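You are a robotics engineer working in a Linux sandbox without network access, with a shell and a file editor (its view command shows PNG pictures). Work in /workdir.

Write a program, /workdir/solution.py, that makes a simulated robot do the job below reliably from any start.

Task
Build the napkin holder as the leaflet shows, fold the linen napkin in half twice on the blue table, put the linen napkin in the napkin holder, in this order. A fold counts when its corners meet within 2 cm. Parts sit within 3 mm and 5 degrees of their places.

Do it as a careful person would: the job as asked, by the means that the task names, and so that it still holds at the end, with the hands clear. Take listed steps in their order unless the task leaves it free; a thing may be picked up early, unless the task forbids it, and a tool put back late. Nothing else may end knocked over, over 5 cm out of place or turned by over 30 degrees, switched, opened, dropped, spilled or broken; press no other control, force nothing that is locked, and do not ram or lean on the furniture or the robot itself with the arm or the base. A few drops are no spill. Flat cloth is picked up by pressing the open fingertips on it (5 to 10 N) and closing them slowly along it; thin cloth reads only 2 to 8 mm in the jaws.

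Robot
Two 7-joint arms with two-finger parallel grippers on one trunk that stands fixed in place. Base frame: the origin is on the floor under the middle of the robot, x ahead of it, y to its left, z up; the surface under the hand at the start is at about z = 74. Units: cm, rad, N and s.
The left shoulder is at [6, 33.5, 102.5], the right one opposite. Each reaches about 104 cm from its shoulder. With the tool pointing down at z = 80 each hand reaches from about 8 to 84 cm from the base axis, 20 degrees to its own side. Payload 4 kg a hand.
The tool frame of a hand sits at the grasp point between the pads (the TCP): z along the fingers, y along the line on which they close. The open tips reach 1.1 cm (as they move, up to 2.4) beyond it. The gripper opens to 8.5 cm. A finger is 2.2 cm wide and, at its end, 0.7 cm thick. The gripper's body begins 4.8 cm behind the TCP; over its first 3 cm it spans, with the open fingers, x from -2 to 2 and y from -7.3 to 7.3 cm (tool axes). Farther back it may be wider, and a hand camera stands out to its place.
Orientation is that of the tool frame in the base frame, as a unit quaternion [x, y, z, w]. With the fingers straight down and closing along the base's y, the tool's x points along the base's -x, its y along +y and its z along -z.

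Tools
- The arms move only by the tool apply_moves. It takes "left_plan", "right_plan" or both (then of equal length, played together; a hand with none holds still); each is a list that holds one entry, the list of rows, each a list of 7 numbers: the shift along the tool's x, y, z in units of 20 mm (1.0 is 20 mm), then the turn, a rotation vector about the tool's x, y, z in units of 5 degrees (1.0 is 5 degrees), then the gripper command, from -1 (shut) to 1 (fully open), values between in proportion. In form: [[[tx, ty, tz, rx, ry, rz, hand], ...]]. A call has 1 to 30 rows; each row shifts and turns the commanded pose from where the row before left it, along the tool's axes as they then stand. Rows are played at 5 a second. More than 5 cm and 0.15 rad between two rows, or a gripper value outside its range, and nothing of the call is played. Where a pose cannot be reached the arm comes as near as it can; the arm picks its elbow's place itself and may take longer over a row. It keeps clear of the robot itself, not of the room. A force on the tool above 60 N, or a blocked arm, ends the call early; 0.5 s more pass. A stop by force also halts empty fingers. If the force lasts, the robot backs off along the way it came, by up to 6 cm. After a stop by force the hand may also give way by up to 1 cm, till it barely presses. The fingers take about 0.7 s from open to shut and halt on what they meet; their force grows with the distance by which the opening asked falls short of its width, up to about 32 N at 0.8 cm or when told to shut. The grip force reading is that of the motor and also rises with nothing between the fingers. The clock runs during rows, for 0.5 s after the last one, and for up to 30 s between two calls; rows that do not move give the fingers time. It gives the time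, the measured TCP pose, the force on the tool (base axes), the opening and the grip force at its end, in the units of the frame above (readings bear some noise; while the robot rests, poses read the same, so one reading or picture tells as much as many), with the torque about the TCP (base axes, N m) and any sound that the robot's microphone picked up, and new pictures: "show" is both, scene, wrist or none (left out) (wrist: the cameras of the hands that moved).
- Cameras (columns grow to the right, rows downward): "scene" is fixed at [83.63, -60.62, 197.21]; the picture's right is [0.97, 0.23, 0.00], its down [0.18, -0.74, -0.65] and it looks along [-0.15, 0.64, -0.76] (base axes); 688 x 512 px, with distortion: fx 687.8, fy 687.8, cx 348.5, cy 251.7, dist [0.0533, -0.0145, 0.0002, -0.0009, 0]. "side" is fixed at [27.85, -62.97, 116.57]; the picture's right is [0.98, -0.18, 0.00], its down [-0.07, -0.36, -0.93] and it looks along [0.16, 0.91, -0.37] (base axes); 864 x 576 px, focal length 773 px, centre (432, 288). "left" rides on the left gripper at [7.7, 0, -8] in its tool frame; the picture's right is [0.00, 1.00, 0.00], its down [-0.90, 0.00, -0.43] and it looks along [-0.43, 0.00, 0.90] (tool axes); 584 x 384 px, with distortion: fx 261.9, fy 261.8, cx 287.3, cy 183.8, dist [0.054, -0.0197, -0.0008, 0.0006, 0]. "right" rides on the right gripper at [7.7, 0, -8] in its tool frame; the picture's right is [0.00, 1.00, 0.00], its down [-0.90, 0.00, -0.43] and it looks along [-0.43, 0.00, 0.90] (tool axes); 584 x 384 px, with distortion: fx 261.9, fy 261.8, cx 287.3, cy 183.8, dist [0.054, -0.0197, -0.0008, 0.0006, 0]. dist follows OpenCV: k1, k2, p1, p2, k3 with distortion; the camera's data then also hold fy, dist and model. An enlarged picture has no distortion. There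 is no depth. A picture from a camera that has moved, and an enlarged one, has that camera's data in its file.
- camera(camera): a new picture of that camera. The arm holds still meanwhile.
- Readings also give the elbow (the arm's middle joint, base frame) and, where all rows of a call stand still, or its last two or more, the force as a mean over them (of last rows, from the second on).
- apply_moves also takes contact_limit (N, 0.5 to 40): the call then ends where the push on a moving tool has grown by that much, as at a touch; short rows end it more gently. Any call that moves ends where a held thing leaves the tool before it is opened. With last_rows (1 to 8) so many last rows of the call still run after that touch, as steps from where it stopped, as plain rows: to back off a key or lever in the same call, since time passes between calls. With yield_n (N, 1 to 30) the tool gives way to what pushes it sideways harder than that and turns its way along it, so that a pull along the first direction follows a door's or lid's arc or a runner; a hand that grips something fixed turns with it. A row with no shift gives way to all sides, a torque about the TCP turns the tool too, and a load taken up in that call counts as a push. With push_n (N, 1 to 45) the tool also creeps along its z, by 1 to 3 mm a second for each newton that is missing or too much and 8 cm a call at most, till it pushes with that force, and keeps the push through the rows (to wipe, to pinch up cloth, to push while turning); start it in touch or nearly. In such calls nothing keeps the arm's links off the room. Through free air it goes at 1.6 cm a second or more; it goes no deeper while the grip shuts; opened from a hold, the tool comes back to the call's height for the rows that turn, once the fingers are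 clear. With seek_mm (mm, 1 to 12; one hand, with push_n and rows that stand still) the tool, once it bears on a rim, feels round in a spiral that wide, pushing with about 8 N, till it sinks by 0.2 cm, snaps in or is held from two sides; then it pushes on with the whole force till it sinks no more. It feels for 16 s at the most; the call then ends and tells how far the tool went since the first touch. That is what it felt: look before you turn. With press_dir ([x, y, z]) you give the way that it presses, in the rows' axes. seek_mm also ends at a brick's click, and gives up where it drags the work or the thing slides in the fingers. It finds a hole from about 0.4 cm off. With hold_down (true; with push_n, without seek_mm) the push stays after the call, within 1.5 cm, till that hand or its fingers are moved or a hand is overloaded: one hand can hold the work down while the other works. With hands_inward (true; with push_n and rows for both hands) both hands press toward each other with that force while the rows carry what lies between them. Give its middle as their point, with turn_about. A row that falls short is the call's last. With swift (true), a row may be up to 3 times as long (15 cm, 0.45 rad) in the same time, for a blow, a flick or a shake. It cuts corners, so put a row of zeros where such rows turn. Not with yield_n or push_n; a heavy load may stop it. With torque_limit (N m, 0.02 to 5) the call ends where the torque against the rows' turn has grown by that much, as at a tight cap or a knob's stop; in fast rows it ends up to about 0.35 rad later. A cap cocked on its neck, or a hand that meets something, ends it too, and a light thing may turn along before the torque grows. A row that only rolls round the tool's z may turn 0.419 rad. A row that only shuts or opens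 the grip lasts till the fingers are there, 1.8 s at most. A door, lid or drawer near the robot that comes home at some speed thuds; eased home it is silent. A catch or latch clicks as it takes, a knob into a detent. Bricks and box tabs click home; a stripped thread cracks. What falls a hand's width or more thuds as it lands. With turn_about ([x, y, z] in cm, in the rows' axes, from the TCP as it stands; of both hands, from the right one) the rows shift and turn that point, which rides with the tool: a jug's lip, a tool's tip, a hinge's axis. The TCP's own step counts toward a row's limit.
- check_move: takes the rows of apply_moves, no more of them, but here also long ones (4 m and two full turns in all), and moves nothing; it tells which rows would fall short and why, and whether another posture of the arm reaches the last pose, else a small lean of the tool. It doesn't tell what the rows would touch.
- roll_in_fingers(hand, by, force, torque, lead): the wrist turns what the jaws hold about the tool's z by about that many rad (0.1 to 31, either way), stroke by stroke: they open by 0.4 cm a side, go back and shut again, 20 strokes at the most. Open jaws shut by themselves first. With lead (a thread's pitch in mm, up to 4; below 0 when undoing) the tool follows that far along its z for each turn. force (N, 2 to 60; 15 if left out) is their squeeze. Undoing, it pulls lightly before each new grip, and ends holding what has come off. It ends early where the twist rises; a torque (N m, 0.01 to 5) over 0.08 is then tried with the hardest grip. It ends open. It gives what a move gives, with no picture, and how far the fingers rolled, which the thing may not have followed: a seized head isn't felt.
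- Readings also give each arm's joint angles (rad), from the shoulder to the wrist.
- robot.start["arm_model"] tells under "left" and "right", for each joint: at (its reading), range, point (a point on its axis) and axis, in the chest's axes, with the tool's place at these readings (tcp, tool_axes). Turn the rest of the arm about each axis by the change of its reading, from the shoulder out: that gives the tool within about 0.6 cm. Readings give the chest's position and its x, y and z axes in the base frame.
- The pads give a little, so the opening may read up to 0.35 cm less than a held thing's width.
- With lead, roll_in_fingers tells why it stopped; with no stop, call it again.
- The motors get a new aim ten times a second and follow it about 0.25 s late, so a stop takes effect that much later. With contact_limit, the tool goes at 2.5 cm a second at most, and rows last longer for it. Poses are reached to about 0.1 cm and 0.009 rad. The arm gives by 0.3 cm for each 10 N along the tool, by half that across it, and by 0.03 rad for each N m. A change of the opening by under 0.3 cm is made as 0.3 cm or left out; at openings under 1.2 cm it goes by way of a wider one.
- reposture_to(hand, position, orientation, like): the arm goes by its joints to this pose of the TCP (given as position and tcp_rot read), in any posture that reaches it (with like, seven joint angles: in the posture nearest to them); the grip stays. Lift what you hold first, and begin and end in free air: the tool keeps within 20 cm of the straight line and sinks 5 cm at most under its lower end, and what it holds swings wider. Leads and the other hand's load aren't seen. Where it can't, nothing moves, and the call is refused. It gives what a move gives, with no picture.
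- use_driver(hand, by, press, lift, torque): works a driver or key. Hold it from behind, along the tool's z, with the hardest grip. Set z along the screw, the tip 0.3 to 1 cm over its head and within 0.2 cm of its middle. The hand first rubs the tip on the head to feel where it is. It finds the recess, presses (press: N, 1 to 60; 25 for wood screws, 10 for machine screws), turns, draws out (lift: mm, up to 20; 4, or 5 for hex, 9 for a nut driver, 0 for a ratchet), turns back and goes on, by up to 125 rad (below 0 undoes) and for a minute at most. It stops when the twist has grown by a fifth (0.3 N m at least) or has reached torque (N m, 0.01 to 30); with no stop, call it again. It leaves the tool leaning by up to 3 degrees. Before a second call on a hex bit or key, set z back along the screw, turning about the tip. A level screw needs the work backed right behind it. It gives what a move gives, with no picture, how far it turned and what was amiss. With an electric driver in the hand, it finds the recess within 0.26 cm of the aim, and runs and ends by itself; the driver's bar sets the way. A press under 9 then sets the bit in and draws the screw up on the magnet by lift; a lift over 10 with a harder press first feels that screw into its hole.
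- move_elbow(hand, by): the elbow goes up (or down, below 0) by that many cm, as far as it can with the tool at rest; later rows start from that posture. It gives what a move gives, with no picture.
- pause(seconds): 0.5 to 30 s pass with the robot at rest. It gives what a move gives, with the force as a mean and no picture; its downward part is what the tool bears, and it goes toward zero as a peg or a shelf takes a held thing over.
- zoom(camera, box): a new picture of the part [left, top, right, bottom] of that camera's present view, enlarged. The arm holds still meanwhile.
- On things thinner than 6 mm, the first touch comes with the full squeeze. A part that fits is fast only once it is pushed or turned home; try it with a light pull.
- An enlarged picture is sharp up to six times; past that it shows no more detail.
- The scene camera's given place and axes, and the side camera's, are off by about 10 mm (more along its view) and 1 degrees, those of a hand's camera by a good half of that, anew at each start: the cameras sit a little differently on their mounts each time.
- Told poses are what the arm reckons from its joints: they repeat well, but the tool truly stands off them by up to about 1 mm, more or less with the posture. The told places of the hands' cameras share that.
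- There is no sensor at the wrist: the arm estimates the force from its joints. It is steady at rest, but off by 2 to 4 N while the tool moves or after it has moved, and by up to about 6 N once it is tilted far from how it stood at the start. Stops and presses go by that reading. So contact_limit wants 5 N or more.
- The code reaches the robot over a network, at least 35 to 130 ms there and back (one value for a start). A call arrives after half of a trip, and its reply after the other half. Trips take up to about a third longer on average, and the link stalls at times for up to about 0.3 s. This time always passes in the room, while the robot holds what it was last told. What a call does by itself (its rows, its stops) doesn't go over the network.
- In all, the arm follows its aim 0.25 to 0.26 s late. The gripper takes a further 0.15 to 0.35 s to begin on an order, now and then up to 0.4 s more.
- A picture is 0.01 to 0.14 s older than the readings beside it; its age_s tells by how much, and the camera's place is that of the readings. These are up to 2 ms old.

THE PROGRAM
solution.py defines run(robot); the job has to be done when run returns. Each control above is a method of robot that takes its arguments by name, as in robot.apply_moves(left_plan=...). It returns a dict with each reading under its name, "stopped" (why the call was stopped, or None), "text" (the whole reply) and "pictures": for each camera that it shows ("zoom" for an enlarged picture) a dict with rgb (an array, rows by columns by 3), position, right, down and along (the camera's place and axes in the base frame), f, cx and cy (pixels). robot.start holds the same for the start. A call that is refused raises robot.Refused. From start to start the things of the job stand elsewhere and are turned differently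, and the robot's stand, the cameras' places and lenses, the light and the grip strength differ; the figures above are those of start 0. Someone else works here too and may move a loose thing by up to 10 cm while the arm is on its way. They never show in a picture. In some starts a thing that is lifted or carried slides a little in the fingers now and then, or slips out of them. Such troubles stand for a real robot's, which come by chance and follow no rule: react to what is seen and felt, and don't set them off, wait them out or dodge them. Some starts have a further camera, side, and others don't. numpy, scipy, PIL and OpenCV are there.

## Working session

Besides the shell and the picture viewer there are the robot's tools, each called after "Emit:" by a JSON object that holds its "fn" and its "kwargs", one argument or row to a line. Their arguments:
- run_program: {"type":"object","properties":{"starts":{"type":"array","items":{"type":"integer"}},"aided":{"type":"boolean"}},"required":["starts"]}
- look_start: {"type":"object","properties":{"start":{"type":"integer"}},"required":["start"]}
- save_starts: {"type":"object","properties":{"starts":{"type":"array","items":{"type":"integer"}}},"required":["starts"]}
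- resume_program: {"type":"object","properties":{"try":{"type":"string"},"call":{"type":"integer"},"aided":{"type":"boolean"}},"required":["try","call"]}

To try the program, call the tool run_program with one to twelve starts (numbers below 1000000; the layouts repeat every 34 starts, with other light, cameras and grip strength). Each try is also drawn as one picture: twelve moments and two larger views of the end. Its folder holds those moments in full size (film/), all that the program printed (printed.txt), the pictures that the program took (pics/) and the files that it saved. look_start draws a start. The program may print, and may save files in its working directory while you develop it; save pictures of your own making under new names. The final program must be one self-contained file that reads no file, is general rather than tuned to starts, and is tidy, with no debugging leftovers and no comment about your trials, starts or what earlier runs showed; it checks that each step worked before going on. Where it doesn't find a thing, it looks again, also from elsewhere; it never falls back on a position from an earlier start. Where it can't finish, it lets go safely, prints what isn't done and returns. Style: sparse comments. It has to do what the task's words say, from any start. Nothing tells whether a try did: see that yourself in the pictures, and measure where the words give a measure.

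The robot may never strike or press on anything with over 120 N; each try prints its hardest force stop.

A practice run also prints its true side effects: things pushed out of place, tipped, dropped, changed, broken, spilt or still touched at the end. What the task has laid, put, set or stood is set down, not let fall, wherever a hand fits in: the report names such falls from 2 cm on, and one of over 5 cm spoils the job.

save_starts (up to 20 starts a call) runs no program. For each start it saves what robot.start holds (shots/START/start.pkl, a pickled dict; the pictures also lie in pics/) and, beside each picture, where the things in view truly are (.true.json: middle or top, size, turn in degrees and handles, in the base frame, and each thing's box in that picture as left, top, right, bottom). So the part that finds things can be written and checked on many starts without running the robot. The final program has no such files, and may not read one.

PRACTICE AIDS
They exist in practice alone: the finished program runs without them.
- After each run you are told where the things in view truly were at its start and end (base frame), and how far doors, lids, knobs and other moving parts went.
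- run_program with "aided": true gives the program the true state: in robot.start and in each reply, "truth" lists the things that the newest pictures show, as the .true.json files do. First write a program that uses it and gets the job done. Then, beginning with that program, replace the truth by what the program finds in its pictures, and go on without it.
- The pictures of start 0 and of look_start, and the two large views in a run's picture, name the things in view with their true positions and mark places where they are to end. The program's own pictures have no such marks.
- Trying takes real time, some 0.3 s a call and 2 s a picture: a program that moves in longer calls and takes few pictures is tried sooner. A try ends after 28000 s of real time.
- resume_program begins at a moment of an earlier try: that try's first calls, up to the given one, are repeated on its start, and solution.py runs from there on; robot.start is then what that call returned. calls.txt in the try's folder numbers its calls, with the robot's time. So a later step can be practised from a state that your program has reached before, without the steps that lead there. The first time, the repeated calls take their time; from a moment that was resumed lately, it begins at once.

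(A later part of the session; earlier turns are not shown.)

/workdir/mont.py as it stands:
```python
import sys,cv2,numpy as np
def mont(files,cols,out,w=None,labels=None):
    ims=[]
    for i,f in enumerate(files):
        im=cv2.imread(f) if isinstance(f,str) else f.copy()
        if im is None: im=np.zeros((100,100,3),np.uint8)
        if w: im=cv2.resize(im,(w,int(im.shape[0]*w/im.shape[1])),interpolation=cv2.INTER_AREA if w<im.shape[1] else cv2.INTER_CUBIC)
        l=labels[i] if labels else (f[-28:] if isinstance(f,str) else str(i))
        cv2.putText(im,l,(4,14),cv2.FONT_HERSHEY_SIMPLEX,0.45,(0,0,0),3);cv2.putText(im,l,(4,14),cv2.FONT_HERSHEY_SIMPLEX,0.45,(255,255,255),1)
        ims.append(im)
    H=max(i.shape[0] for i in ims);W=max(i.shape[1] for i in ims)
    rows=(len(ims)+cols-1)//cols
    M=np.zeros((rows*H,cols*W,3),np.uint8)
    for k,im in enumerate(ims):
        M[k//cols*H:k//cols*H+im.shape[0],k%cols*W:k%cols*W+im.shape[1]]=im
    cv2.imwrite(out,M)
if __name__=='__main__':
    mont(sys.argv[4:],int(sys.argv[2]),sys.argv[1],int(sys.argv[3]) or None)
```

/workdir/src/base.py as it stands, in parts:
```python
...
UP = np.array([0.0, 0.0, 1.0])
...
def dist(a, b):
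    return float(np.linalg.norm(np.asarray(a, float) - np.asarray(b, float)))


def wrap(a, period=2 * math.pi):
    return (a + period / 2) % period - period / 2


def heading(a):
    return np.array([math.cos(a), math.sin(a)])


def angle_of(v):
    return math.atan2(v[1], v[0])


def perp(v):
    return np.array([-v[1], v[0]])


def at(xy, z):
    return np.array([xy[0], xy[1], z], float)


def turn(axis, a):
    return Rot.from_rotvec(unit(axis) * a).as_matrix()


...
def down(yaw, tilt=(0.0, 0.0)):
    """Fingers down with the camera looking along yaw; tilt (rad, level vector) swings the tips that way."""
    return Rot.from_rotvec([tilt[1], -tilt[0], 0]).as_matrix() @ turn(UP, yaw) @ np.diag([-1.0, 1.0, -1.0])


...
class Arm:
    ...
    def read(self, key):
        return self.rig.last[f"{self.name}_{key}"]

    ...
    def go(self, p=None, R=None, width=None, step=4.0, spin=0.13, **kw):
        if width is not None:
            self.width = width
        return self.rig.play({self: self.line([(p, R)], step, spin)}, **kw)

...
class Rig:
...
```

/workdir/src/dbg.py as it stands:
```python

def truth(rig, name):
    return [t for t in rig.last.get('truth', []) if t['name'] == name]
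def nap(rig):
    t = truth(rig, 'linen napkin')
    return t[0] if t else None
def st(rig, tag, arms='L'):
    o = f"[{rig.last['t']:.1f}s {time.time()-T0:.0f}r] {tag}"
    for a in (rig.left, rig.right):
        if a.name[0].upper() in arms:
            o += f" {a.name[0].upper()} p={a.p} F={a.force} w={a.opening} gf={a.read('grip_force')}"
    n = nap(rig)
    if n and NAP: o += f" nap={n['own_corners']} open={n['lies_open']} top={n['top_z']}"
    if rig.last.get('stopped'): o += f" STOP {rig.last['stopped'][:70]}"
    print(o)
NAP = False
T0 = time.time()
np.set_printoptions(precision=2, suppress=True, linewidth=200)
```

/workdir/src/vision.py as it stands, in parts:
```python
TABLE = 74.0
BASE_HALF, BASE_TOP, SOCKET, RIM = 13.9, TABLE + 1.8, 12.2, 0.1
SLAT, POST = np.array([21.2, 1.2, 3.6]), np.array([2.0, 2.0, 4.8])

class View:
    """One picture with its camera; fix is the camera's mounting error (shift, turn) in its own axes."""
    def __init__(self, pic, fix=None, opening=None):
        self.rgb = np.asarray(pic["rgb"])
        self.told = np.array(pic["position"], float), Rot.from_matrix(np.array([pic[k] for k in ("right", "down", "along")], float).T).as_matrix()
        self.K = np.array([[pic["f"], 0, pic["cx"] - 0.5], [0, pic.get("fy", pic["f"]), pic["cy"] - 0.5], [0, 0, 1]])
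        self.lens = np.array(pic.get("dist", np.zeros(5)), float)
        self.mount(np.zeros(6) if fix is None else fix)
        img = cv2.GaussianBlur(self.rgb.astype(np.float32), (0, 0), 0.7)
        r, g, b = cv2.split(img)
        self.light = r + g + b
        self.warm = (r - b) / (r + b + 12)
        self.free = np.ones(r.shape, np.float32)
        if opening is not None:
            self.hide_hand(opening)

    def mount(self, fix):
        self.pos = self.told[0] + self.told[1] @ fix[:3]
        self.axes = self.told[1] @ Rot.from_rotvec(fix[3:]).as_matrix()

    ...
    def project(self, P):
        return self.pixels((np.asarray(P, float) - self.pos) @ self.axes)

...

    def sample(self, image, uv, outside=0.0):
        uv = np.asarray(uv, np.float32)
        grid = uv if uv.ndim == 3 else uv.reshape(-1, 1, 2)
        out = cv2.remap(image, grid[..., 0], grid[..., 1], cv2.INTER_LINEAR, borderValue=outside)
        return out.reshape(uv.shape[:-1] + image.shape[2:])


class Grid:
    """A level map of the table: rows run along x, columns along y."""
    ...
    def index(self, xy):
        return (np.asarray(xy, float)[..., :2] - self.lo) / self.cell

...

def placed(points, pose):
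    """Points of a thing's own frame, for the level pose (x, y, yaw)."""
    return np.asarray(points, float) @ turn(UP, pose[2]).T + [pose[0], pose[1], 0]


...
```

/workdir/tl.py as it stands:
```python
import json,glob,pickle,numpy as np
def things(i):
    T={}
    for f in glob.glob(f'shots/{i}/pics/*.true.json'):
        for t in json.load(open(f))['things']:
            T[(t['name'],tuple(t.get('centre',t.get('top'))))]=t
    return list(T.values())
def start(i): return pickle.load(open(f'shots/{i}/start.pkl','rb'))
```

View /workdir/start0/pics/000_scene.png

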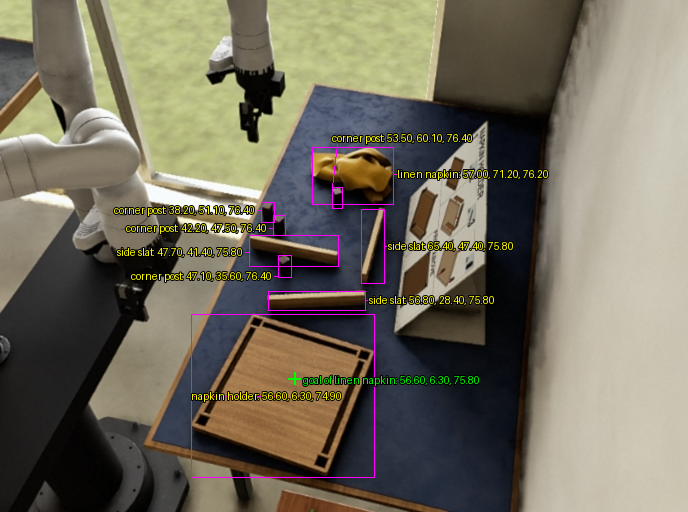

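View /workdir/start0/pics/000_side.png

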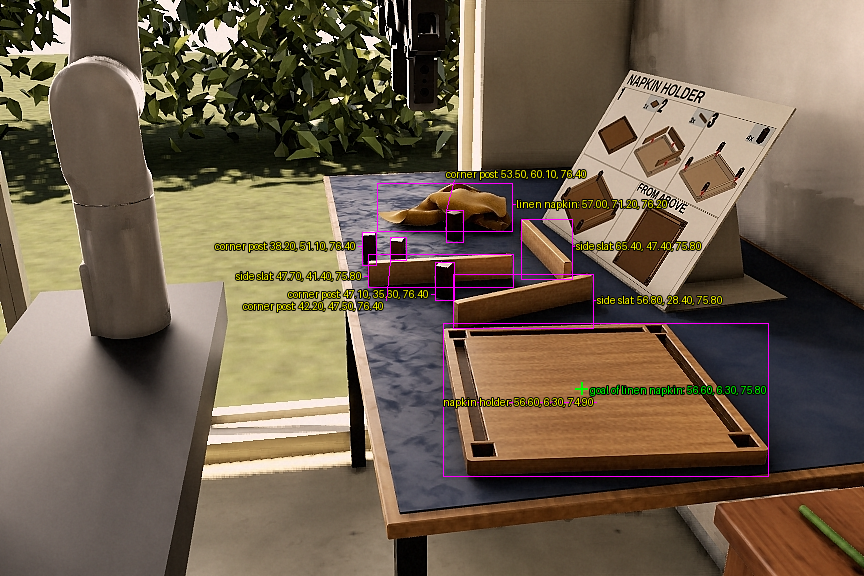

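```bash
cd /workdir && which gcc g++ cc clang; python3 -c "import mujoco" ; python3 -c "import numba"; python3 - <<'E'
from tl import *
import numpy as np
for i in range(34):
    s=start(i); T=things(i)
    b=[t for t in T if t['name']=='napkin holder' and 'centre' in t]
    print(i,s['left_position'],s['right_position'],np.round(s['left_tcp_rot'],2),s['chest position'],b[0]['centre'][:2] if b else None,b[0]['yaw'] if b else None)
E
cat > exp.py <<'E'
import pickle
def run(robot):
    rig = Rig(robot); L = rig.left; Rt = rig.right
    out=[]
    def shot(arm,p,R):
        arm.go(p,R,step=4.5,spin=0.14,show='wrist'); 
        out.append((arm.name,rig.last['pictures'][arm.name],arm.opening,arm.p,arm.R))
    T=list(rig.last['truth'])
    c=np.array([t for t in truth(rig,'napkin holder') if 'centre' in t][0]['centre'][:2])
    for a in (L,Rt): out.append((a.name,rig.last['pictures'][a.name],a.opening,a.p,a.R))
    for yaw,z,back in ((-0.3,94,1),(-1.7,100,0),(-3.1,94,1)):
        shot(Rt,at(c-heading(yaw)*back,z),down(yaw))
    Rt.go([28,-32,108],down(-2.5),step=4.5,spin=0.14)
    for p,yaw in (((42,66,102),-0.1),((48,74,102),-1.3),((50,50,102),-1.5)):
        shot(L,p,down(yaw))
    for yaw,z,back in ((-1.5,94,1),(-3.1,100,0),(-4.7,94,1)):
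        shot(L,at(c-heading(yaw)*back,z),down(yaw))
    for p,yaw in (((50,28,102),-4.7),((50,50,102),-4.7),((60,50,104),-3.14),((60,30,104),-3.14)):
        shot(L,p,down(yaw)); T+=rig.last['truth']
    st(rig,'end')
    pickle.dump((out,T),open('views.pkl','wb'))
E
cat src/base.py src/vision.py src/dbg.py exp.py > solution.py
```

```text
0 [41.42, 44.78, 109.11] [37.62, 0.33, 107.56] [0. 1. 0. 0.] [-0.01, 0.0, 102.49] [56.6, 6.3] -6.0
1 [46.49, 59.19, 103.14] [37.54, 1.81, 105.51] [0. 1. 0. 0.] [-0.01, 0.01, 102.48] [52.7, 14.7] -83.0
2 [35.63, 54.82, 98.46] [37.43, 3.72, 99.62] [ 0.  1. -0.  0.] [0.0, 0.01, 102.49] [53.8, 10.1] 178.0
3 [50.65, 55.66, 103.18] [37.33, 4.73, 98.38] [0. 1. 0. 0.] [0.01, -0.01, 102.49] [55.9, 12.4] -78.0
4 [39.7, 48.75, 99.63] [37.56, 1.85, 101.48] [ 0.  1. -0. -0.] [0.01, 0.01, 102.48] [55.4, 9.1] -14.0
5 [39.77, 57.03, 108.53] [37.48, 3.1, 106.69] [0. 1. 0. 0.] [-0.01, 0.01, 102.48] [55.4, 14.0] -18.0
6 [41.65, 52.07, 109.07] [37.66, 0.22, 101.22] [0. 1. 0. 0.] [0.01, 0.01, 102.48] [51.8, 17.3] -84.0
7 [44.63, 48.42, 107.1] [37.31, 4.66, 107.52] [0. 1. 0. 0.] [-0.0, 0.02, 102.47] [54.8, 13.5] 81.0
8 [44.49, 50.69, 108.71] [37.6, 0.95, 100.08] [0. 1. 0. 0.] [-0.01, 0.0, 102.47] [45.4, 16.2] -85.0
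9 [37.21, 51.26, 102.35] [45.37, 7.44, 105.07] [0. 1. 0. 0.] [0.0, 0.02, 102.47] [51.3, 14.3] -86.0
10 [45.36, 60.04, 107.68] [37.53, 2.68, 105.82] [0. 1. 0. 0.] [-0.02, -0.0, 102.49] [49.3, 13.2] 89.0
11 [38.96, 58.12, 101.67] [37.42, 4.03, 102.26] [-0.  1. -0.  0.] [0.01, 0.01, 102.47] [54.1, 8.8] -109.0
12 [49.27, 56.92, 101.77] [37.08, 6.51, 106.9] [0. 1. 0. 0.] [-0.0, 0.0, 102.47] [47.6, 14.2] 84.0
13 [36.29, 46.41, 100.95] [37.51, 2.83, 102.61] [0. 1. 0. 0.] [0.0, -0.0, 102.48] [53.9, 18.4] 4.0
14 [43.19, 52.63, 109.09] [37.39, 4.41, 108.9] [0. 1. 0. 0.] [-0.01, -0.01, 102.51] [50.4, 13.1] 101.0
15 [48.56, 59.47, 101.4] [37.39, 4.03, 104.51] [ 0.  1.  0. -0.] [0.03, 0.0, 102.49] [53.1, 14.8] 139.0
16 [51.55, 54.78, 101.27] [37.56, 1.91, 98.58] [0. 1. 0. 0.] [-0.02, 0.01, 102.48] [49.5, 8.9] 158.0
17 [39.61, 61.26, 98.46] [37.61, 0.23, 101.4] [0. 1. 0. 0.] [0.0, -0.01, 102.48] [50.9, 13.4] 78.0
18 [38.96, 57.84, 102.26] [37.15, 5.9, 107.8] [0. 1. 0. 0.] [0.01, -0.0, 102.48] [53.0, 15.3] -92.0
19 [46.47, 55.65, 105.87] [37.53, 2.49, 103.09] [ 0.  1.  0. -0.] [0.0, 0.0, 102.48] [48.1, 11.2] 50.0
20 [50.73, 54.39, 105.4] [37.47, 3.06, 100.68] [ 0.  1.  0. -0.] [-0.02, 0.02, 102.48] [55.3, 9.0] -80.0
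21 [34.52, 46.23, 101.24] [36.97, 7.29, 99.77] [0. 1. 0. 0.] [-0.02, 0.0, 102.48] [55.7, 10.7] 99.0
22 [43.11, 54.19, 98.43] [37.61, 0.7, 103.65] [0. 1. 0. 0.] [0.0, 0.02, 102.48] [55.4, 14.1] -84.0
23 [40.74, 50.47, 108.27] [37.6, 0.46, 98.84] [0. 1. 0. 0.] [0.01, 0.0, 102.48] [53.8, 10.8] -34.0
24 [41.27, 52.82, 109.11] [37.63, 0.68, 102.59] [0. 1. 0. 0.] [-0.01, 0.0, 102.48] [57.5, 13.7] -97.0
25 [41.9, 55.58, 109.08] [45.07, 8.9, 105.3] [ 0.  1. -0.  0.] [-0.01, 0.01, 102.48] [52.5, 7.8] 92.0
26 [47.15, 58.55, 104.32] [37.07, 6.47, 107.32] [ 0.  1. -0.  0.] [-0.0, -0.0, 102.48] [53.8, 7.7] -74.0
27 [45.16, 48.12, 104.78] [37.67, 0.14, 102.04] [ 0.  1.  0. -0.] [-0.01, 0.01, 102.48] [43.9, 13.1] -117.0
28 [42.52, 62.13, 105.19] [37.25, 5.32, 103.52] [0. 1. 0. 0.] [0.01, 0.01, 102.49] [52.6, 3.4] 85.0
29 [41.95, 46.66, 108.98] [37.35, 4.49, 99.93] [0. 1. 0. 0.] [0.02, 0.0, 102.48] [48.6, 16.3] -88.0
30 [47.98, 57.96, 103.42] [36.97, 6.99, 100.68] [0. 1. 0. 0.] [0.01, -0.01, 102.48] [55.1, 15.8] -96.0
31 [33.62, 46.7, 108.32] [37.24, 5.38, 99.22] [0. 1. 0. 0.] [-0.01, 0.0, 102.48] [47.4, 19.9] -88.0
32 [32.54, 48.78, 98.12] [37.62, 0.99, 101.1] [0. 1. 0. 0.] [-0.01, 0.0, 102.48] [55.1, 9.1] 15.0
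33 [41.61, 58.73, 106.3] [37.36, 4.24, 108.3] [-0.  1. -0. -0.] [0.0, -0.01, 102.47] [53.6, 3.5] 15.0
which: no gcc in (/usr/local/sbin:/usr/local/bin:/usr/sbin:/usr/bin:/sbin:/bin)
which: no g++ in (/usr/local/sbin:/usr/local/bin:/usr/sbin:/usr/bin:/sbin:/bin)
which: no cc in (/usr/local/sbin:/usr/local/bin:/usr/sbin:/usr/bin:/sbin:/bin)
which: no clang in (/usr/local/sbin:/usr/local/bin:/usr/sbin:/usr/bin:/sbin:/bin)
Traceback (most recent call last):
  File "<string>", line 1, in <module>
    import numba
ModuleNotFoundError: No module named 'numba'
```

Emit:
{"fn": "run_program", "kwargs": {
  "starts": [5,8,18,32,1,2],
  "aided": true
}}

```text
start 5: the program ran to its end; ended at 36 s after 14 calls; force stops 0; side effects: none; picture: runs/013_start5/film.png
truly, at the start (base frame, cm): napkin holder middle [55.4, 14.0, 74.9], turned -18.0 degrees; corner post middle [58.3, 52.7, 76.4], turned 132.0 degrees; corner post middle [57.2, 47.6, 76.4], turned 89.0 degrees; corner post middle [44.8, 64.2, 76.4], turned -20.0 degrees; corner post middle [38.3, 42.2, 76.4], turned 90.0 degrees; side slat middle [49.8, 45.6, 75.8], turned -101.0 degrees; side slat middle [43.1, 46.0, 75.8], turned 90.0 degrees; side slat middle [66.0, 54.3, 75.8], turned 86.0 degrees; linen napkin middle [57.4, 77.9, 76.3], its own corners [[59.1, 74.7, 74.2], [64.5, 70.0, 74.7], [64.4, 76.1, 79.0], [48.9, 86.5, 74.3]], 19% lying open; blue table top [68.5, 49.0, 74.0], turned 180.0 degrees; napkin holder top [55.4, 14.0, 75.8], turned -18.0 degrees
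truly, at the end (base frame, cm): napkin holder middle [55.4, 14.0, 74.9], turned -18.0 degrees; corner post middle [58.3, 52.7, 76.4], turned 132.0 degrees; corner post middle [57.2, 47.6, 76.4], turned 89.0 degrees; corner post middle [44.8, 64.2, 76.4], turned -20.0 degrees; corner post middle [38.3, 42.2, 76.4], turned 90.0 degrees; side slat middle [49.8, 45.6, 75.8], turned -101.0 degrees; side slat middle [43.1, 46.0, 75.8], turned 90.0 degrees; side slat middle [66.0, 54.3, 75.8], turned 86.0 degrees; linen napkin middle [57.4, 77.9, 76.3], its own corners [[59.1, 74.7, 74.2], [64.5, 70.0, 74.7], [64.4, 76.1, 79.0], [48.9, 86.5, 74.3]], 19% lying open; blue table top [68.5, 49.0, 74.0], turned 180.0 degrees; napkin holder top [55.4, 14.0, 75.8], turned -18.0 degrees; leaflet middle [85.5, 43.1, 87.3], turned -93.0 degrees
[36.4s 34r] end L p=[ 59.88  29.98 103.97] F=[1.1 0.3 0. ] w=8.53 gf=0.1

start 8: the program ran to its end; ended at 34 s after 14 calls; force stops 0; side effects: none; picture: runs/013_start8/film.png
truly, at the start (base frame, cm): napkin holder middle [45.4, 16.2, 74.9], turned -85.0 degrees; corner post middle [46.0, 58.2, 76.4], turned -2.0 degrees; corner post middle [39.3, 68.2, 76.4], turned -81.0 degrees; corner post middle [66.4, 44.1, 76.4], turned 26.0 degrees; corner post middle [50.2, 41.3, 76.4], turned 151.0 degrees; side slat middle [38.1, 52.2, 75.8], turned -81.0 degrees; side slat middle [56.2, 46.8, 75.8], turned -81.0 degrees; side slat middle [61.6, 48.2, 75.8], turned -94.0 degrees; linen napkin middle [46.9, 74.8, 76.0], its own corners [[49.3, 72.6, 74.3], [56.0, 71.7, 74.9], [52.5, 61.8, 74.1], [31.3, 79.6, 74.2]], 31% lying open; blue table top [63.5, 49.0, 74.0], turned 180.0 degrees; napkin holder top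 [45.4, 16.2, 75.8], turned -85.0 degrees
truly, at the end (base frame, cm): napkin holder middle [45.4, 16.2, 74.9], turned -85.0 degrees; corner post middle [46.0, 58.2, 76.4], turned -2.0 degrees; corner post middle [39.3, 68.2, 76.4], turned -81.0 degrees; corner post middle [66.4, 44.1, 76.4], turned 26.0 degrees; corner post middle [50.2, 41.3, 76.4], turned 151.0 degrees; side slat middle [38.1, 52.2, 75.8], turned -81.0 degrees; side slat middle [56.2, 46.8, 75.8], turned -81.0 degrees; side slat middle [61.6, 48.2, 75.8], turned -94.0 degrees; linen napkin middle [46.9, 74.8, 76.0], its own corners [[49.3, 72.6, 74.3], [56.0, 71.7, 74.9], [52.5, 61.8, 74.1], [31.3, 79.6, 74.2]], 31% lying open; blue table top [63.5, 49.0, 74.0], turned 180.0 degrees; napkin holder top [45.4, 16.2, 75.8], turned -85.0 degrees; leaflet middle [82.5, 48.7, 87.3], turned -85.0 degrees
[34.5s 32r] end L p=[ 60.01  30.2  104.02] F=[1.1 0.2 1.2] w=8.51 gf=0.1

start 18: the program ran to its end; ended at 35 s after 14 calls; force stops 0; side effects: none; picture: runs/013_start18/film.png
truly, at the start (base frame, cm): napkin holder middle [53.0, 15.3, 74.9], turned -92.0 degrees; corner post middle [42.3, 44.7, 76.4], turned 61.0 degrees; corner post middle [37.9, 44.9, 76.4], turned -21.0 degrees; corner post middle [47.3, 66.9, 76.4], turned -150.0 degrees; corner post middle [45.6, 62.5, 76.4], turned 42.0 degrees; side slat middle [48.6, 47.9, 75.8], turned 92.0 degrees; side slat middle [57.8, 42.0, 75.8], turned 86.0 degrees; side slat middle [65.5, 47.6, 75.8], turned 87.0 degrees; linen napkin middle [53.3, 77.5, 76.1], its own corners [[55.1, 74.6, 74.6], [62.3, 72.7, 74.2], [61.0, 77.3, 77.8], [39.6, 84.4, 74.3]], 22% lying open; blue table top [68.5, 49.0, 74.0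], turned 180.0 degrees; napkin holder top [53.0, 15.3, 75.8], turned -92.0 degrees
truly, at the end (base frame, cm): napkin holder middle [53.0, 15.3, 74.9], turned -92.0 degrees; corner post middle [42.3, 44.7, 76.4], turned 61.0 degrees; corner post middle [37.9, 44.9, 76.4], turned -21.0 degrees; corner post middle [47.3, 66.9, 76.4], turned -150.0 degrees; corner post middle [45.6, 62.5, 76.4], turned 42.0 degrees; side slat middle [48.6, 47.9, 75.8], turned 92.0 degrees; side slat middle [57.8, 42.0, 75.8], turned 86.0 degrees; side slat middle [65.5, 47.6, 75.8], turned 87.0 degrees; linen napkin middle [53.3, 77.5, 76.1], its own corners [[55.1, 74.6, 74.6], [62.3, 72.7, 74.2], [61.0, 77.3, 77.8], [39.6, 84.4, 74.3]], 22% lying open; blue table top [68.5, 49.0, 74.0], turned 180.0 degrees; napkin holder top [53.0, 15.3, 75.8], turned -92.0 degrees; leaflet middle [87.7, 30.3, 87.3], turned -84.0 degrees
[34.8s 32r] end L p=[ 60.08  30.03 103.96] F=[-2.  -1.2  2.9] w=8.53 gf=0.0

start 32: the program ran to its end; ended at 37 s after 14 calls; force stops 0; side effects: none; picture: runs/013_start32/film.png
truly, at the start (base frame, cm): napkin holder middle [55.1, 9.1, 74.9], turned 15.0 degrees; corner post middle [45.9, 42.2, 76.4], turned 120.0 degrees; corner post middle [60.3, 40.8, 76.4], turned -67.0 degrees; corner post middle [57.3, 45.7, 76.4], turned 23.0 degrees; corner post middle [42.2, 53.4, 76.4], turned -117.0 degrees; side slat middle [36.2, 55.8, 75.8], turned 92.0 degrees; side slat middle [55.9, 33.1, 75.8], turned -176.0 degrees; side slat middle [70.5, 46.7, 75.8], turned -83.0 degrees; linen napkin middle [56.4, 73.7, 75.8], its own corners [[56.8, 71.7, 74.1], [62.5, 64.9, 74.6], [54.7, 67.5, 74.7], [45.9, 85.0, 74.4]], 24%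 lying open; blue table top [68.5, 49.0, 74.0], turned 180.0 degrees; napkin holder top [55.1, 9.1, 75.8], turned 15.0 degrees
truly, at the end (base frame, cm): napkin holder middle [55.1, 9.1, 74.9], turned 15.0 degrees; corner post middle [45.9, 42.2, 76.4], turned 120.0 degrees; corner post middle [60.3, 40.8, 76.4], turned -67.0 degrees; corner post middle [57.3, 45.7, 76.4], turned 23.0 degrees; corner post middle [42.2, 53.4, 76.4], turned -117.0 degrees; side slat middle [36.2, 55.8, 75.8], turned 92.0 degrees; side slat middle [55.9, 33.1, 75.8], turned -176.0 degrees; side slat middle [70.5, 46.7, 75.8], turned -83.0 degrees; linen napkin middle [56.4, 73.7, 75.8], its own corners [[56.8, 71.7, 74.1], [62.5, 64.9, 74.6], [54.7, 67.5, 74.7], [45.9, 85.0, 74.4]], 24% lying open; blue table top [68.5, 49.0, 74.0], turned 180.0 degrees; napkin holder top [55.1, 9.1, 75.8], turned 15.0 degrees; leaflet middle [86.5, 29.7, 87.3], turned -84.0 degrees
[36.8s 34r] end L p=[ 59.93  29.95 103.98] F=[-0.1  1.8 -0.7] w=8.53 gf=0.1

start 1: the program ran to its end; ended at 34 s after 14 calls; force stops 0; side effects: none; picture: runs/013_start1/film.png
truly, at the start (base frame, cm): napkin holder middle [52.7, 14.7, 74.9], turned -83.0 degrees; corner post middle [71.6, 42.9, 76.4], turned -47.0 degrees; corner post middle [45.4, 62.6, 76.4], turned -75.0 degrees; corner post middle [49.8, 35.0, 76.4], turned -155.0 degrees; corner post middle [42.7, 48.8, 76.4], turned 73.0 degrees; side slat middle [51.8, 51.8, 75.8], turned -96.0 degrees; side slat middle [59.0, 46.3, 75.8], turned -75.0 degrees; side slat middle [66.7, 59.6, 75.8], turned -93.0 degrees; linen napkin middle [60.6, 77.9, 76.3], its own corners [[62.2, 74.8, 74.3], [63.0, 66.6, 74.1],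 [67.4, 72.1, 79.4], [46.5, 84.6, 74.1]], 24% lying open; blue table top [68.5, 49.0, 74.0], turned 180.0 degrees; napkin holder top [52.7, 14.7, 75.8], turned -83.0 degrees
truly, at the end (base frame, cm): napkin holder middle [52.7, 14.7, 74.9], turned -83.0 degrees; corner post middle [71.6, 42.9, 76.4], turned -47.0 degrees; corner post middle [45.4, 62.6, 76.4], turned -75.0 degrees; corner post middle [49.8, 35.0, 76.4], turned -155.0 degrees; corner post middle [42.7, 48.8, 76.4], turned 73.0 degrees; side slat middle [51.8, 51.8, 75.8], turned -96.0 degrees; side slat middle [59.0, 46.3, 75.8], turned -75.0 degrees; side slat middle [66.7, 59.6, 75.8], turned -93.0 degrees; linen napkin middle [60.6, 77.9, 76.3], its own corners [[62.2, 74.8, 74.3], [63.0, 66.6, 74.1], [67.4, 72.1, 79.4], [46.5, 84.6, 74.1]], 24% lying open; blue table top [68.5, 49.0, 74.0], turned 180.0 degrees; napkin holder top [52.7, 14.7, 75.8], turned -83.0 degrees; leaflet middle [87.5, 43.7, 87.3], turned -87.0 degrees
[34.0s 32r] end L p=[ 59.97  30.13 103.96] F=[0.2 0.6 0.7] w=8.51 gf=0.1

start 2: the program ran to its end; ended at 35 s after 14 calls; force stops 0; side effects: none; picture: runs/013_start2/film.png
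truly, at the start (base frame, cm): napkin holder middle [53.8, 10.1, 74.9], turned 178.0 degrees; corner post middle [72.1, 55.8, 76.4], turned 128.0 degrees; corner post middle [43.8, 40.6, 76.4], turned -82.0 degrees; corner post middle [40.4, 30.3, 76.4], turned 71.0 degrees; corner post middle [53.3, 60.1, 76.4], turned -120.0 degrees; side slat middle [50.2, 40.6, 75.8], turned -100.0 degrees; side slat middle [58.1, 49.5, 75.8], turned 87.0 degrees; side slat middle [65.7, 37.3, 75.8], turned 94.0 degrees; linen napkin middle [48.2, 72.2, 76.1], its own corners [[50.4, 69.0, 74.3], [57.1, 68.1, 74.4], [52.6, 74.0, 79.1], [34.0, 78.1, 74.3]], 24% lying open; blue table top [68.5, 44.0, 74.0], turned 180.0 degrees; napkin holder top [53.8, 10.1, 75.8], turned 178.0 degrees
truly, at the end (base frame, cm): napkin holder middle [53.8, 10.1, 74.9], turned 178.0 degrees; corner post middle [72.1, 55.8, 76.4], turned 128.0 degrees; corner post middle [43.8, 40.6, 76.4], turned -82.0 degrees; corner post middle [40.4, 30.3, 76.4], turned 71.0 degrees; corner post middle [53.3, 60.1, 76.4], turned -120.0 degrees; side slat middle [50.2, 40.6, 75.8], turned -100.0 degrees; side slat middle [58.1, 49.5, 75.8], turned 87.0 degrees; side slat middle [65.7, 37.3, 75.8], turned 94.0 degrees; linen napkin middle [48.2, 72.2, 76.1], its own corners [[50.4, 69.0, 74.3], [57.1, 68.1, 74.4], [52.6, 74.0, 79.1], [34.0, 78.1, 74.3]], 24% lying open; blue table top [68.5, 44.0, 74.0], turned 180.0 degrees; napkin holder top [53.8, 10.1, 75.8], turned 178.0 degrees; leaflet middle [85.4, 32.6, 87.3], turned -91.0 degrees
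[34.5s 33r] end L p=[ 60.05  30.13 103.93] F=[ 2.8  0.7 -1.3] w=8.53 gf=0.1
```

```bash
cd /workdir && python3 - <<'E'
import pickle,cv2
from mont import mont
ims=[]
for s in (5,8,18,32):
    V,T=pickle.load(open(f'runs/013_start{s}/views.pkl','rb'))
    for k in (1,5,7,9,12,13): ims.append(V[k][1]['rgb'][...,::-1])
mont(ims,6,'v/a.jpg',330)
print([t for t in T if t['name']=='leaflet'][:1])
E
```

```text
[{'name': 'leaflet', 'centre': [86.5, 29.7, 87.3], 'size': [42.0, 19.3, 26.5], 'yaw': -84.0, 'tilt': 0, 'foot_top_z': [74.0, 100.5]}]
```

View /workdir/v/a.jpg

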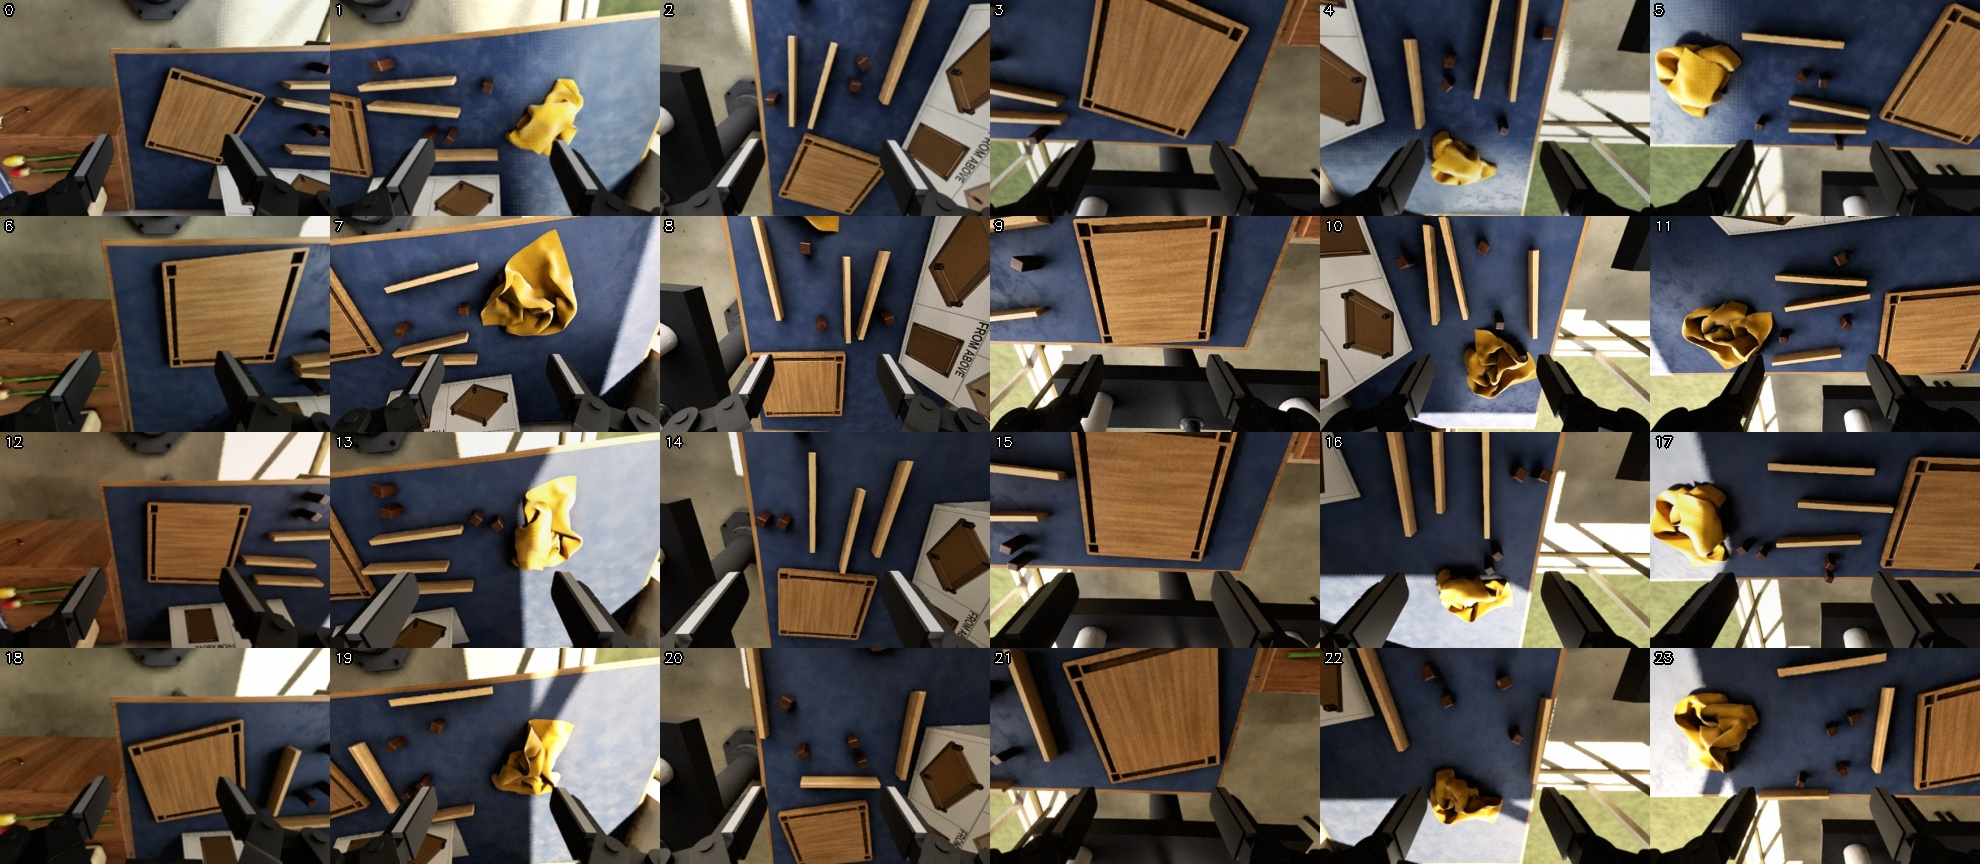

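```bash
cd /workdir && python3 - <<'E'
s=open('src/vision.py').read()
head=s[:s.index('def placed(points, pose):')]
head=head.replace('''        self.warm = (r - b) / (r + b + 12)
''','''        self.shade = np.sqrt(self.light)
        self.tint = r - b
        self.warm = (r - b) / (r + b + 12)
''').replace('''BASE_HALF, BASE_TOP, SOCKET, RIM = 13.9, TABLE + 1.8, 12.2, 0.1
SLAT, POST = np.array([21.2, 1.2, 3.6]), np.array([2.0, 2.0, 4.8])''','''BASE, SLAT, POST = np.array([27.8, 27.8, 1.8]), np.array([21.2, 1.2, 3.6]), np.array([2.0, 2.0, 4.8])
BASE_TOP, SOCKET, CHAMFER = TABLE + 1.8, 12.2, 0.1''')
open('src/vision.py','w').write(head.rstrip()+'\n')
E
cat > src/parts.py <<'E'


class Box:
    def __init__(self, size, centre, axes):
        self.size, self.centre, self.axes = size, np.asarray(centre, float), axes

    yaw = property(lambda self: angle_of(self.axes[:, 0]))

    def points(self, local):
        return self.centre + np.asarray(local, float) @ self.axes.T

    def shifted(self, x):
        """The box after a level move (x, y, yaw)."""
        return Box(self.size, self.centre + at(x, 0), turn(UP, x[2]) @ self.axes)

    def corners(self):
        return self.points(np.array(list(np.ndindex(2, 2, 2))) * self.size - self.size / 2)

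    def footprint(self):
        return cv2.convexHull(self.corners()[:, :2].astype(np.float32))[:, 0]

    def gap(self, P):
        outside = np.abs((np.asarray(P, float) - self.centre) @ self.axes) - self.size / 2
        return np.linalg.norm(np.maximum(outside, 0), axis=-1) + np.minimum(outside.max(-1), 0)

    def outline(self, view):
        """Points on the outline as the view sees it, with the edge's direction and the way inward."""
        eye, half, e, out = (view.pos - self.centre) @ self.axes, self.size / 2, np.eye(3), []
        for k, i, j in ((0, 1, 2), (1, 2, 0), (2, 0, 1)):
            for a, b in ((1, 1), (1, -1), (-1, 1), (-1, -1)):
                if (a * eye[i] > half[i]) != (b * eye[j] > half[j]):
                    edge = a * half[i] * e[i] + b * half[j] * e[j]
                    out += [(edge + t * e[k], e[k], -edge) for t in np.linspace(0.25 - half[k], half[k] - 0.25, 5 + int(half[k]))]
        return np.array(out)


HOLES = [(a * SOCKET, b * SOCKET) for a in (1, -1) for b in (1, -1)]
GROOVES = [(0, SOCKET), (0, -SOCKET), (-SOCKET, 0)]


def socket_marks(sockets):
    """Points on the rims of these sockets in the base's frame, whose +x is the open side."""
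    out = []
    for c in sockets:
        size = (2.02, 2.02) if all(c) else (21.23, 1.25) if c[1] else (1.25, 21.23)
        for n in np.array([(1, 0), (-1, 0), (0, 1), (0, -1)]):
            across, along = np.abs(n) @ size, np.abs(perp(n)) @ size
            out += [(at(c + n * across / 2 + perp(n) * t, BASE[2] / 2 - CHAMFER), at(perp(n), 0), at(n, 0))
                    for t in np.linspace(0.35 - along / 2, along / 2 - 0.35, 3 + int(along / 1.5))]
    return np.array(out)


class Edges:
    """For marks on a box, the nearest places in a picture where the image rises in the marks' direction."""

    def __init__(self, view, box, marks, image, span, least, hidden_by=()):
        P, along, inward = box.points(marks[:, 0]), marks[:, 1] @ box.axes.T, marks[:, 2] @ box.axes.T
        uv = view.project(P)
        t = view.project(P + 0.05 * along) - uv
        n = np.stack([-t[:, 1], t[:, 0]], 1) / (np.linalg.norm(t, axis=1, keepdims=True) + 1e-9)
        n *= np.sign(np.sum(n * (view.project(P + 0.05 * inward) - uv), 1))[:, None]
        s = np.arange(-span - 1, span + 1.01, 0.5)
        line = uv[:, None] + s[None, :, None] * n[:, None]
        profile = view.sample(image, line)
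        rise = profile[:, 4:] - profile[:, :-4]
        k = np.clip(np.argmax(rise * (1 - 0.3 * (s[2:-2] / span) ** 2), 1), 1, rise.shape[1] - 2)
        a, b, c = (rise[np.arange(len(k)), k + d] for d in (-1, 0, 1))
        offset = s[2:-2][k] + 0.25 * np.clip((a - c) / np.minimum(a - 2 * b + c, -1e-6), -2, 2)
        visible = view.sample(view.free, line[:, [0, -1]]).min(1) > 0.99
        for other in hidden_by:
            visible &= ~view.covers(other, uv)
        ok = visible & (b > least)
        self.view, self.count = view, int(visible.sum())
        self.local, self.uv, self.n = marks[ok, 0], (uv + offset[:, None] * n)[ok], n[ok]

    def errors(self, box):
        return np.sum((self.view.project(box.points(self.local)) - self.uv) * self.n, 1)


def fit(model, prior, find, spans):
    """Fits model(x), a box, to the edges that find(box, span) gives; returns it and the share of edges that agree."""
    x = np.zeros(len(prior))
    for span in spans:
        edges = find(model(x), span)

        def errors(x):
            box = model(x)
            return np.concatenate([e.errors(box) for e in edges] + [x / prior])
        x = optimize.least_squares(errors, x, loss="cauchy", f_scale=max(span / 4, 0.6), x_scale=prior, max_nfev=12).x
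    agree = np.sum(np.abs(errors(x)[:-len(x)]) < 1.5)
    return model(x), agree / max(sum(e.count for e in edges), 12)


def outline_edges(views, box, span, hidden_by=()):
    return [Edges(v, box, box.outline(v), v.tint, span, 5, hidden_by) for v in views]


def base_edges(views, base, span, sockets, hidden_by=()):
    edges = outline_edges(views, base, span, hidden_by)
    if sockets and span < 6:
        edges += [Edges(v, base, socket_marks(sockets), v.shade, span, 1.2, hidden_by) for v in views]
    return edges


def match(grid, image, length, width, margin, angles):
    """For each cell, how well a rectangle there covers the image and leaves its margin free, and at which angle."""
    n = math.ceil((math.hypot(length, width) / 2 + margin + 0.5) / grid.cell)
    xy = np.stack(np.mgrid[-n:n + 1, -n:n + 1], -1) * grid.cell
    scores = []
    for a in angles:
        out = np.maximum(np.abs(xy @ heading(a)) - length / 2, np.abs(xy @ perp(heading(a))) - width / 2)
        inside, ring = np.clip(-out / grid.cell, 0, 1), (out > 0.4) & (out < 0.4 + margin)
        scores.append(cv2.filter2D(image, -1, inside / inside.sum() - 0.6 * ring / ring.sum(), borderType=cv2.BORDER_CONSTANT))
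    return np.max(scores, 0), np.asarray(angles)[np.argmax(scores, 0)]


def spot_base(views):
    """The base as a wooden square with blue around it, or None."""
    grid = Grid((15, -30), (95, 70), 0.4)
    layers = [grid.seen(v, np.clip((v.warm - 0.1) / 0.15, -1, 1), BASE_TOP) for v in views]
    wood = sum(m * ok for m, ok in layers) / np.maximum(sum(ok for _, ok in layers), 1).astype(np.float32)
    score, angle = match(grid, wood, BASE[0], BASE[1], 1.5, np.radians(np.arange(0, 90, 3)))
    k = np.unravel_index(np.argmax(score), score.shape)
    return Box(BASE, at(grid.xy[k], TABLE + BASE[2] / 2), turn(UP, angle[k])) if score[k] > 0.8 else None


def face_open_side(views, base):
    """Turns the base's frame so that +x is the side without a groove."""
    def contrast(box):
        t = np.linspace(-9, 9, 19)
        groove, board = (box.points(np.c_[np.full(19, x), t, np.full(19, 0.8)]) for x in (SOCKET, SOCKET - 2))
        seen = [v.sample(v.free, v.project(groove)) > 0.99 for v in views]
        steps = np.concatenate([(v.sample(v.shade, v.project(board)) - v.sample(v.shade, v.project(groove)))[ok] for v, ok in zip(views, seen)])
        return np.median(np.abs(steps)) if len(steps) else np.inf
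    return min((base.shifted((0, 0, k * math.pi / 2)) for k in range(4)), key=contrast)


def calibrate(groups, base):
    """Fits the base together with the mounting error of each group's camera."""
    prior = np.array([3, 3, 0.3] + [0.7, 0.7, 0.7, 0.02, 0.02, 0.02] * len(groups))
    views = sum(groups, [])

    def model(x, start):
        for k, group in enumerate(groups):
            for v in group:
                v.mount(fixes[k] + x[3 + 6 * k:9 + 6 * k])
        model.x = x
        return start.shifted(x)
    fixes = np.zeros((len(groups), 6))
    base, _ = fit(lambda x: model(x, base), prior, lambda b, span: outline_edges(views, b, span), (18, 10, 6))
    fixes = fixes + model.x[3:].reshape(-1, 6)
    base = face_open_side(views, base)
    base, share = fit(lambda x: model(x, base), prior, lambda b, span: base_edges(views, b, span, HOLES + GROOVES), (4, 2, 2))
    return base, fixes + model.x[3:].reshape(-1, 6), share
E
python3 - <<'E'
s=open('/workdir/src/vision.py').read()
s=s.replace('''    def sample(self, image''','''    def covers(self, box, uv, margin=3):
        hull = cv2.convexHull(self.project(box.corners()).astype(np.float32))
        return np.array([cv2.pointPolygonTest(hull, (float(u), float(v)), True) > -margin for u, v in uv])

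    def sample(self, image''')
open('/workdir/src/vision.py','w').write(s)
E
cat > t3.py <<'E'
exec(open('src/base.py').read()+open('src/vision.py').read()+open('src/parts.py').read())
import pickle,glob,sys
from tl import *
np.set_printoptions(precision=2,suppress=True,linewidth=200)
for i in range(34):
    s=start(i); v=View(s['pictures']['right'],None,8.5); t0=time.time()
    b=spot_base([v]); t=[t for t in things(i) if t['name']=='napkin holder' and 'centre' in t][0]
    print(i,None if b is None else (round(dist(b.centre[:2],t['centre'][:2]),1),round(wrap(math.degrees(b.yaw)-t['yaw'],90))),end='; ')
print(time.time()-t0)
for d in sorted(glob.glob('runs/013*')):
    P,T=pickle.load(open(d+'/views.pkl','rb')); V=[View(p[1],None,p[2]) for p in P]
    t0=time.time(); b=spot_base([V[1]])
    b,fx,share=calibrate([V[8:11],V[2:5]],b); t=[t for t in T if t['name']=='napkin holder' and 'centre' in t][0]
    print(d,b.centre[:2]-t['centre'][:2],round(math.degrees(b.yaw)-t['yaw'],1),round(share,2),fx[:,:3].ravel(),np.degrees(fx[:,3:]).ravel(),round(time.time()-t0,1))
    pickle.dump((b.centre,b.axes,fx),open(d+'/cal.pkl','wb'))
E
python3 t3.py
```

```text
0 (0.5, 0); 1 (0.9, 2); 2 (0.4, -1); 3 (0.6, 0); 4 (0.8, -1); 5 (0.4, 0); 6 (1.1, 0); 7 (0.9, 0); 8 (0.2, 1); 9 (0.8, -1); 10 (0.8, -2); 11 (0.5, 1); 12 (0.3, 0); 13 (1.2, 2); 14 (0.6, 1); 15 (0.5, -1); 16 (0.5, -2); 17 (0.2, 0); 18 (0.1, -1); 19 (0.6, 1); 20 (0.6, -1); 21 (0.7, 0); 22 (0.8, 0); 23 (1.1, 1); 24 (1.0, 1); 25 (0.8, 1); 26 (0.8, -1); 27 (0.8, 0); 28 (0.4, -1); 29 (0.5, 1); 30 (1.0, 0); 31 (0.4, 1); 32 (0.9, 0); 33 (0.7, 0); 0.0699913501739502
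runs/013_start1 [-0.02  0.04] -92.1 0.98 [0.11 0.59 0.57 0.36 0.09 0.41] [-0.22 -0.19  1.94 -0.25 -0.92  2.08] 0.4
runs/013_start18 [0.02 0.09] 271.4 0.95 [ 0.36  0.01  1.98 -0.39 -0.1   0.52] [ 0.02  0.61 -1.48  0.2   0.92 -1.25] 0.4
runs/013_start2 [-0.14  0.02] -91.2 0.98 [ 0.52 -0.01 -1.46  0.06  0.26  0.21] [ 0.57 -0.82  1.    0.25 -0.58  1.3 ] 0.4
runs/013_start32 [-0.01 -0.01] -92.2 0.95 [ 0.27 -0.22  0.3   0.16  0.26 -0.21] [ 0.47 -0.96  1.52 -0.12 -0.75  1.55] 0.4
runs/013_start5 [ 0.05 -0.06] -98.6 0.93 [ 1.35 -0.25  0.62  0.62  0.02  0.17] [ 0.1  -4.23  7.76  0.05 -3.54  8.69] 0.5
runs/013_start8 [-0.08  0.02] -89.9 0.98 [-0.18 -0.44 -0.82  0.34 -0.04  0.65] [ 0.11 -0.24 -0.08  0.03 -0.07 -0.18] 0.4
```

```bash
cd /workdir && cat > t3.py <<'E'
exec(open('src/base.py').read()+open('src/vision.py').read()+open('src/parts.py').read())
import pickle,glob,sys
from mont import mont
np.set_printoptions(precision=2,suppress=True,linewidth=200)
ims=[]
for d in sorted(glob.glob('runs/013*')):
    P,T=pickle.load(open(d+'/views.pkl','rb')); V=[View(p[1],None,p[2]) for p in P]
    t0=time.time(); b=spot_base([V[1]])
    b,fx,share=calibrate([V[7:11]+V[14:15],V[1:5]],b); t=[t for t in T if t['name']=='napkin holder' and 'centre' in t][0]
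    print(d,b.centre[:2]-t['centre'][:2],round(math.degrees(b.yaw)-t['yaw'],1),round(share,2),fx[:,:3].ravel(),np.degrees(fx[:,3:]).ravel(),round(time.time()-t0,1))
    print([round(float(np.median(abs(np.concatenate([e.errors(b) for e in base_edges([v],b,2,HOLES+GROOVES)])))),2) for v in V[7:11]+V[14:15]+V[1:5]])
    pickle.dump((b.centre,b.axes,fx),open(d+'/cal.pkl','wb'))
    v=V[12]; v.mount(fx[0]); v2=V[5]; v2.mount(fx[0])
    for u in (v,v2): ims.append(cv2.applyColorMap(np.clip(u.warm*200+128,0,255).astype(np.uint8),cv2.COLORMAP_JET))
mont(ims,4,'v/a.jpg',480)
E
python3 t3.py
```

```text
runs/013_start1 [-0.03  0.04] -90.1 0.99 [-0.22  0.61  0.57  0.16  0.11  0.42] [-0.18  0.77  0.24 -0.2  -0.2   0.28] 0.6
[0.29, 0.41, 0.23, 0.2, 0.3, 0.59, 0.49, 0.7, 0.66]
runs/013_start18 [0.03 0.07] 269.7 0.95 [ 0.49  0.13  2.04 -0.05 -0.11  0.51] [0.05 0.03 0.09 0.19 0.08 0.12] 0.6
[0.36, 0.64, 0.47, 0.3, 0.44, 0.64, 0.51, 0.48, 0.37]
runs/013_start2 [-0.15  0.02] -90.2 0.97 [ 0.23 -0.06 -1.45 -0.06  0.21  0.2 ] [ 0.49 -0.18  0.12  0.14 -0.16  0.3 ] 0.6
[0.49, 0.4, 0.56, 0.36, 0.59, 0.3, 0.48, 0.3, 0.22]
runs/013_start32 [-0.01 -0.01] -90.5 0.96 [-0.08 -0.2   0.3   0.05  0.26 -0.2 ] [ 0.53 -0.08  0.04 -0.11 -0.26 -0.03] 0.6
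[0.35, 0.31, 0.43, 0.41, 0.42, 0.63, 0.42, 0.54, 0.69]
runs/013_start5 [-0.01  0.  ] -89.8 0.92 [ 0.11 -0.33  0.62 -0.49 -0.05  0.12] [ 0.06 -0.49 -0.32  0.07 -0.05  0.6 ] 0.7
[0.49, 1.05, 0.51, 0.63, 0.67, 0.36, 0.36, 0.45, 0.63]
runs/013_start8 [-0.07  0.02] -90.2 0.97 [-0.1  -0.43 -0.82  0.39 -0.02  0.66] [ 0.14 -0.43  0.14  0.1  -0.18 -0.01] 0.6
[0.35, 0.23, 0.35, 0.22, 0.34, 0.5, 0.44, 0.5, 0.32]
```

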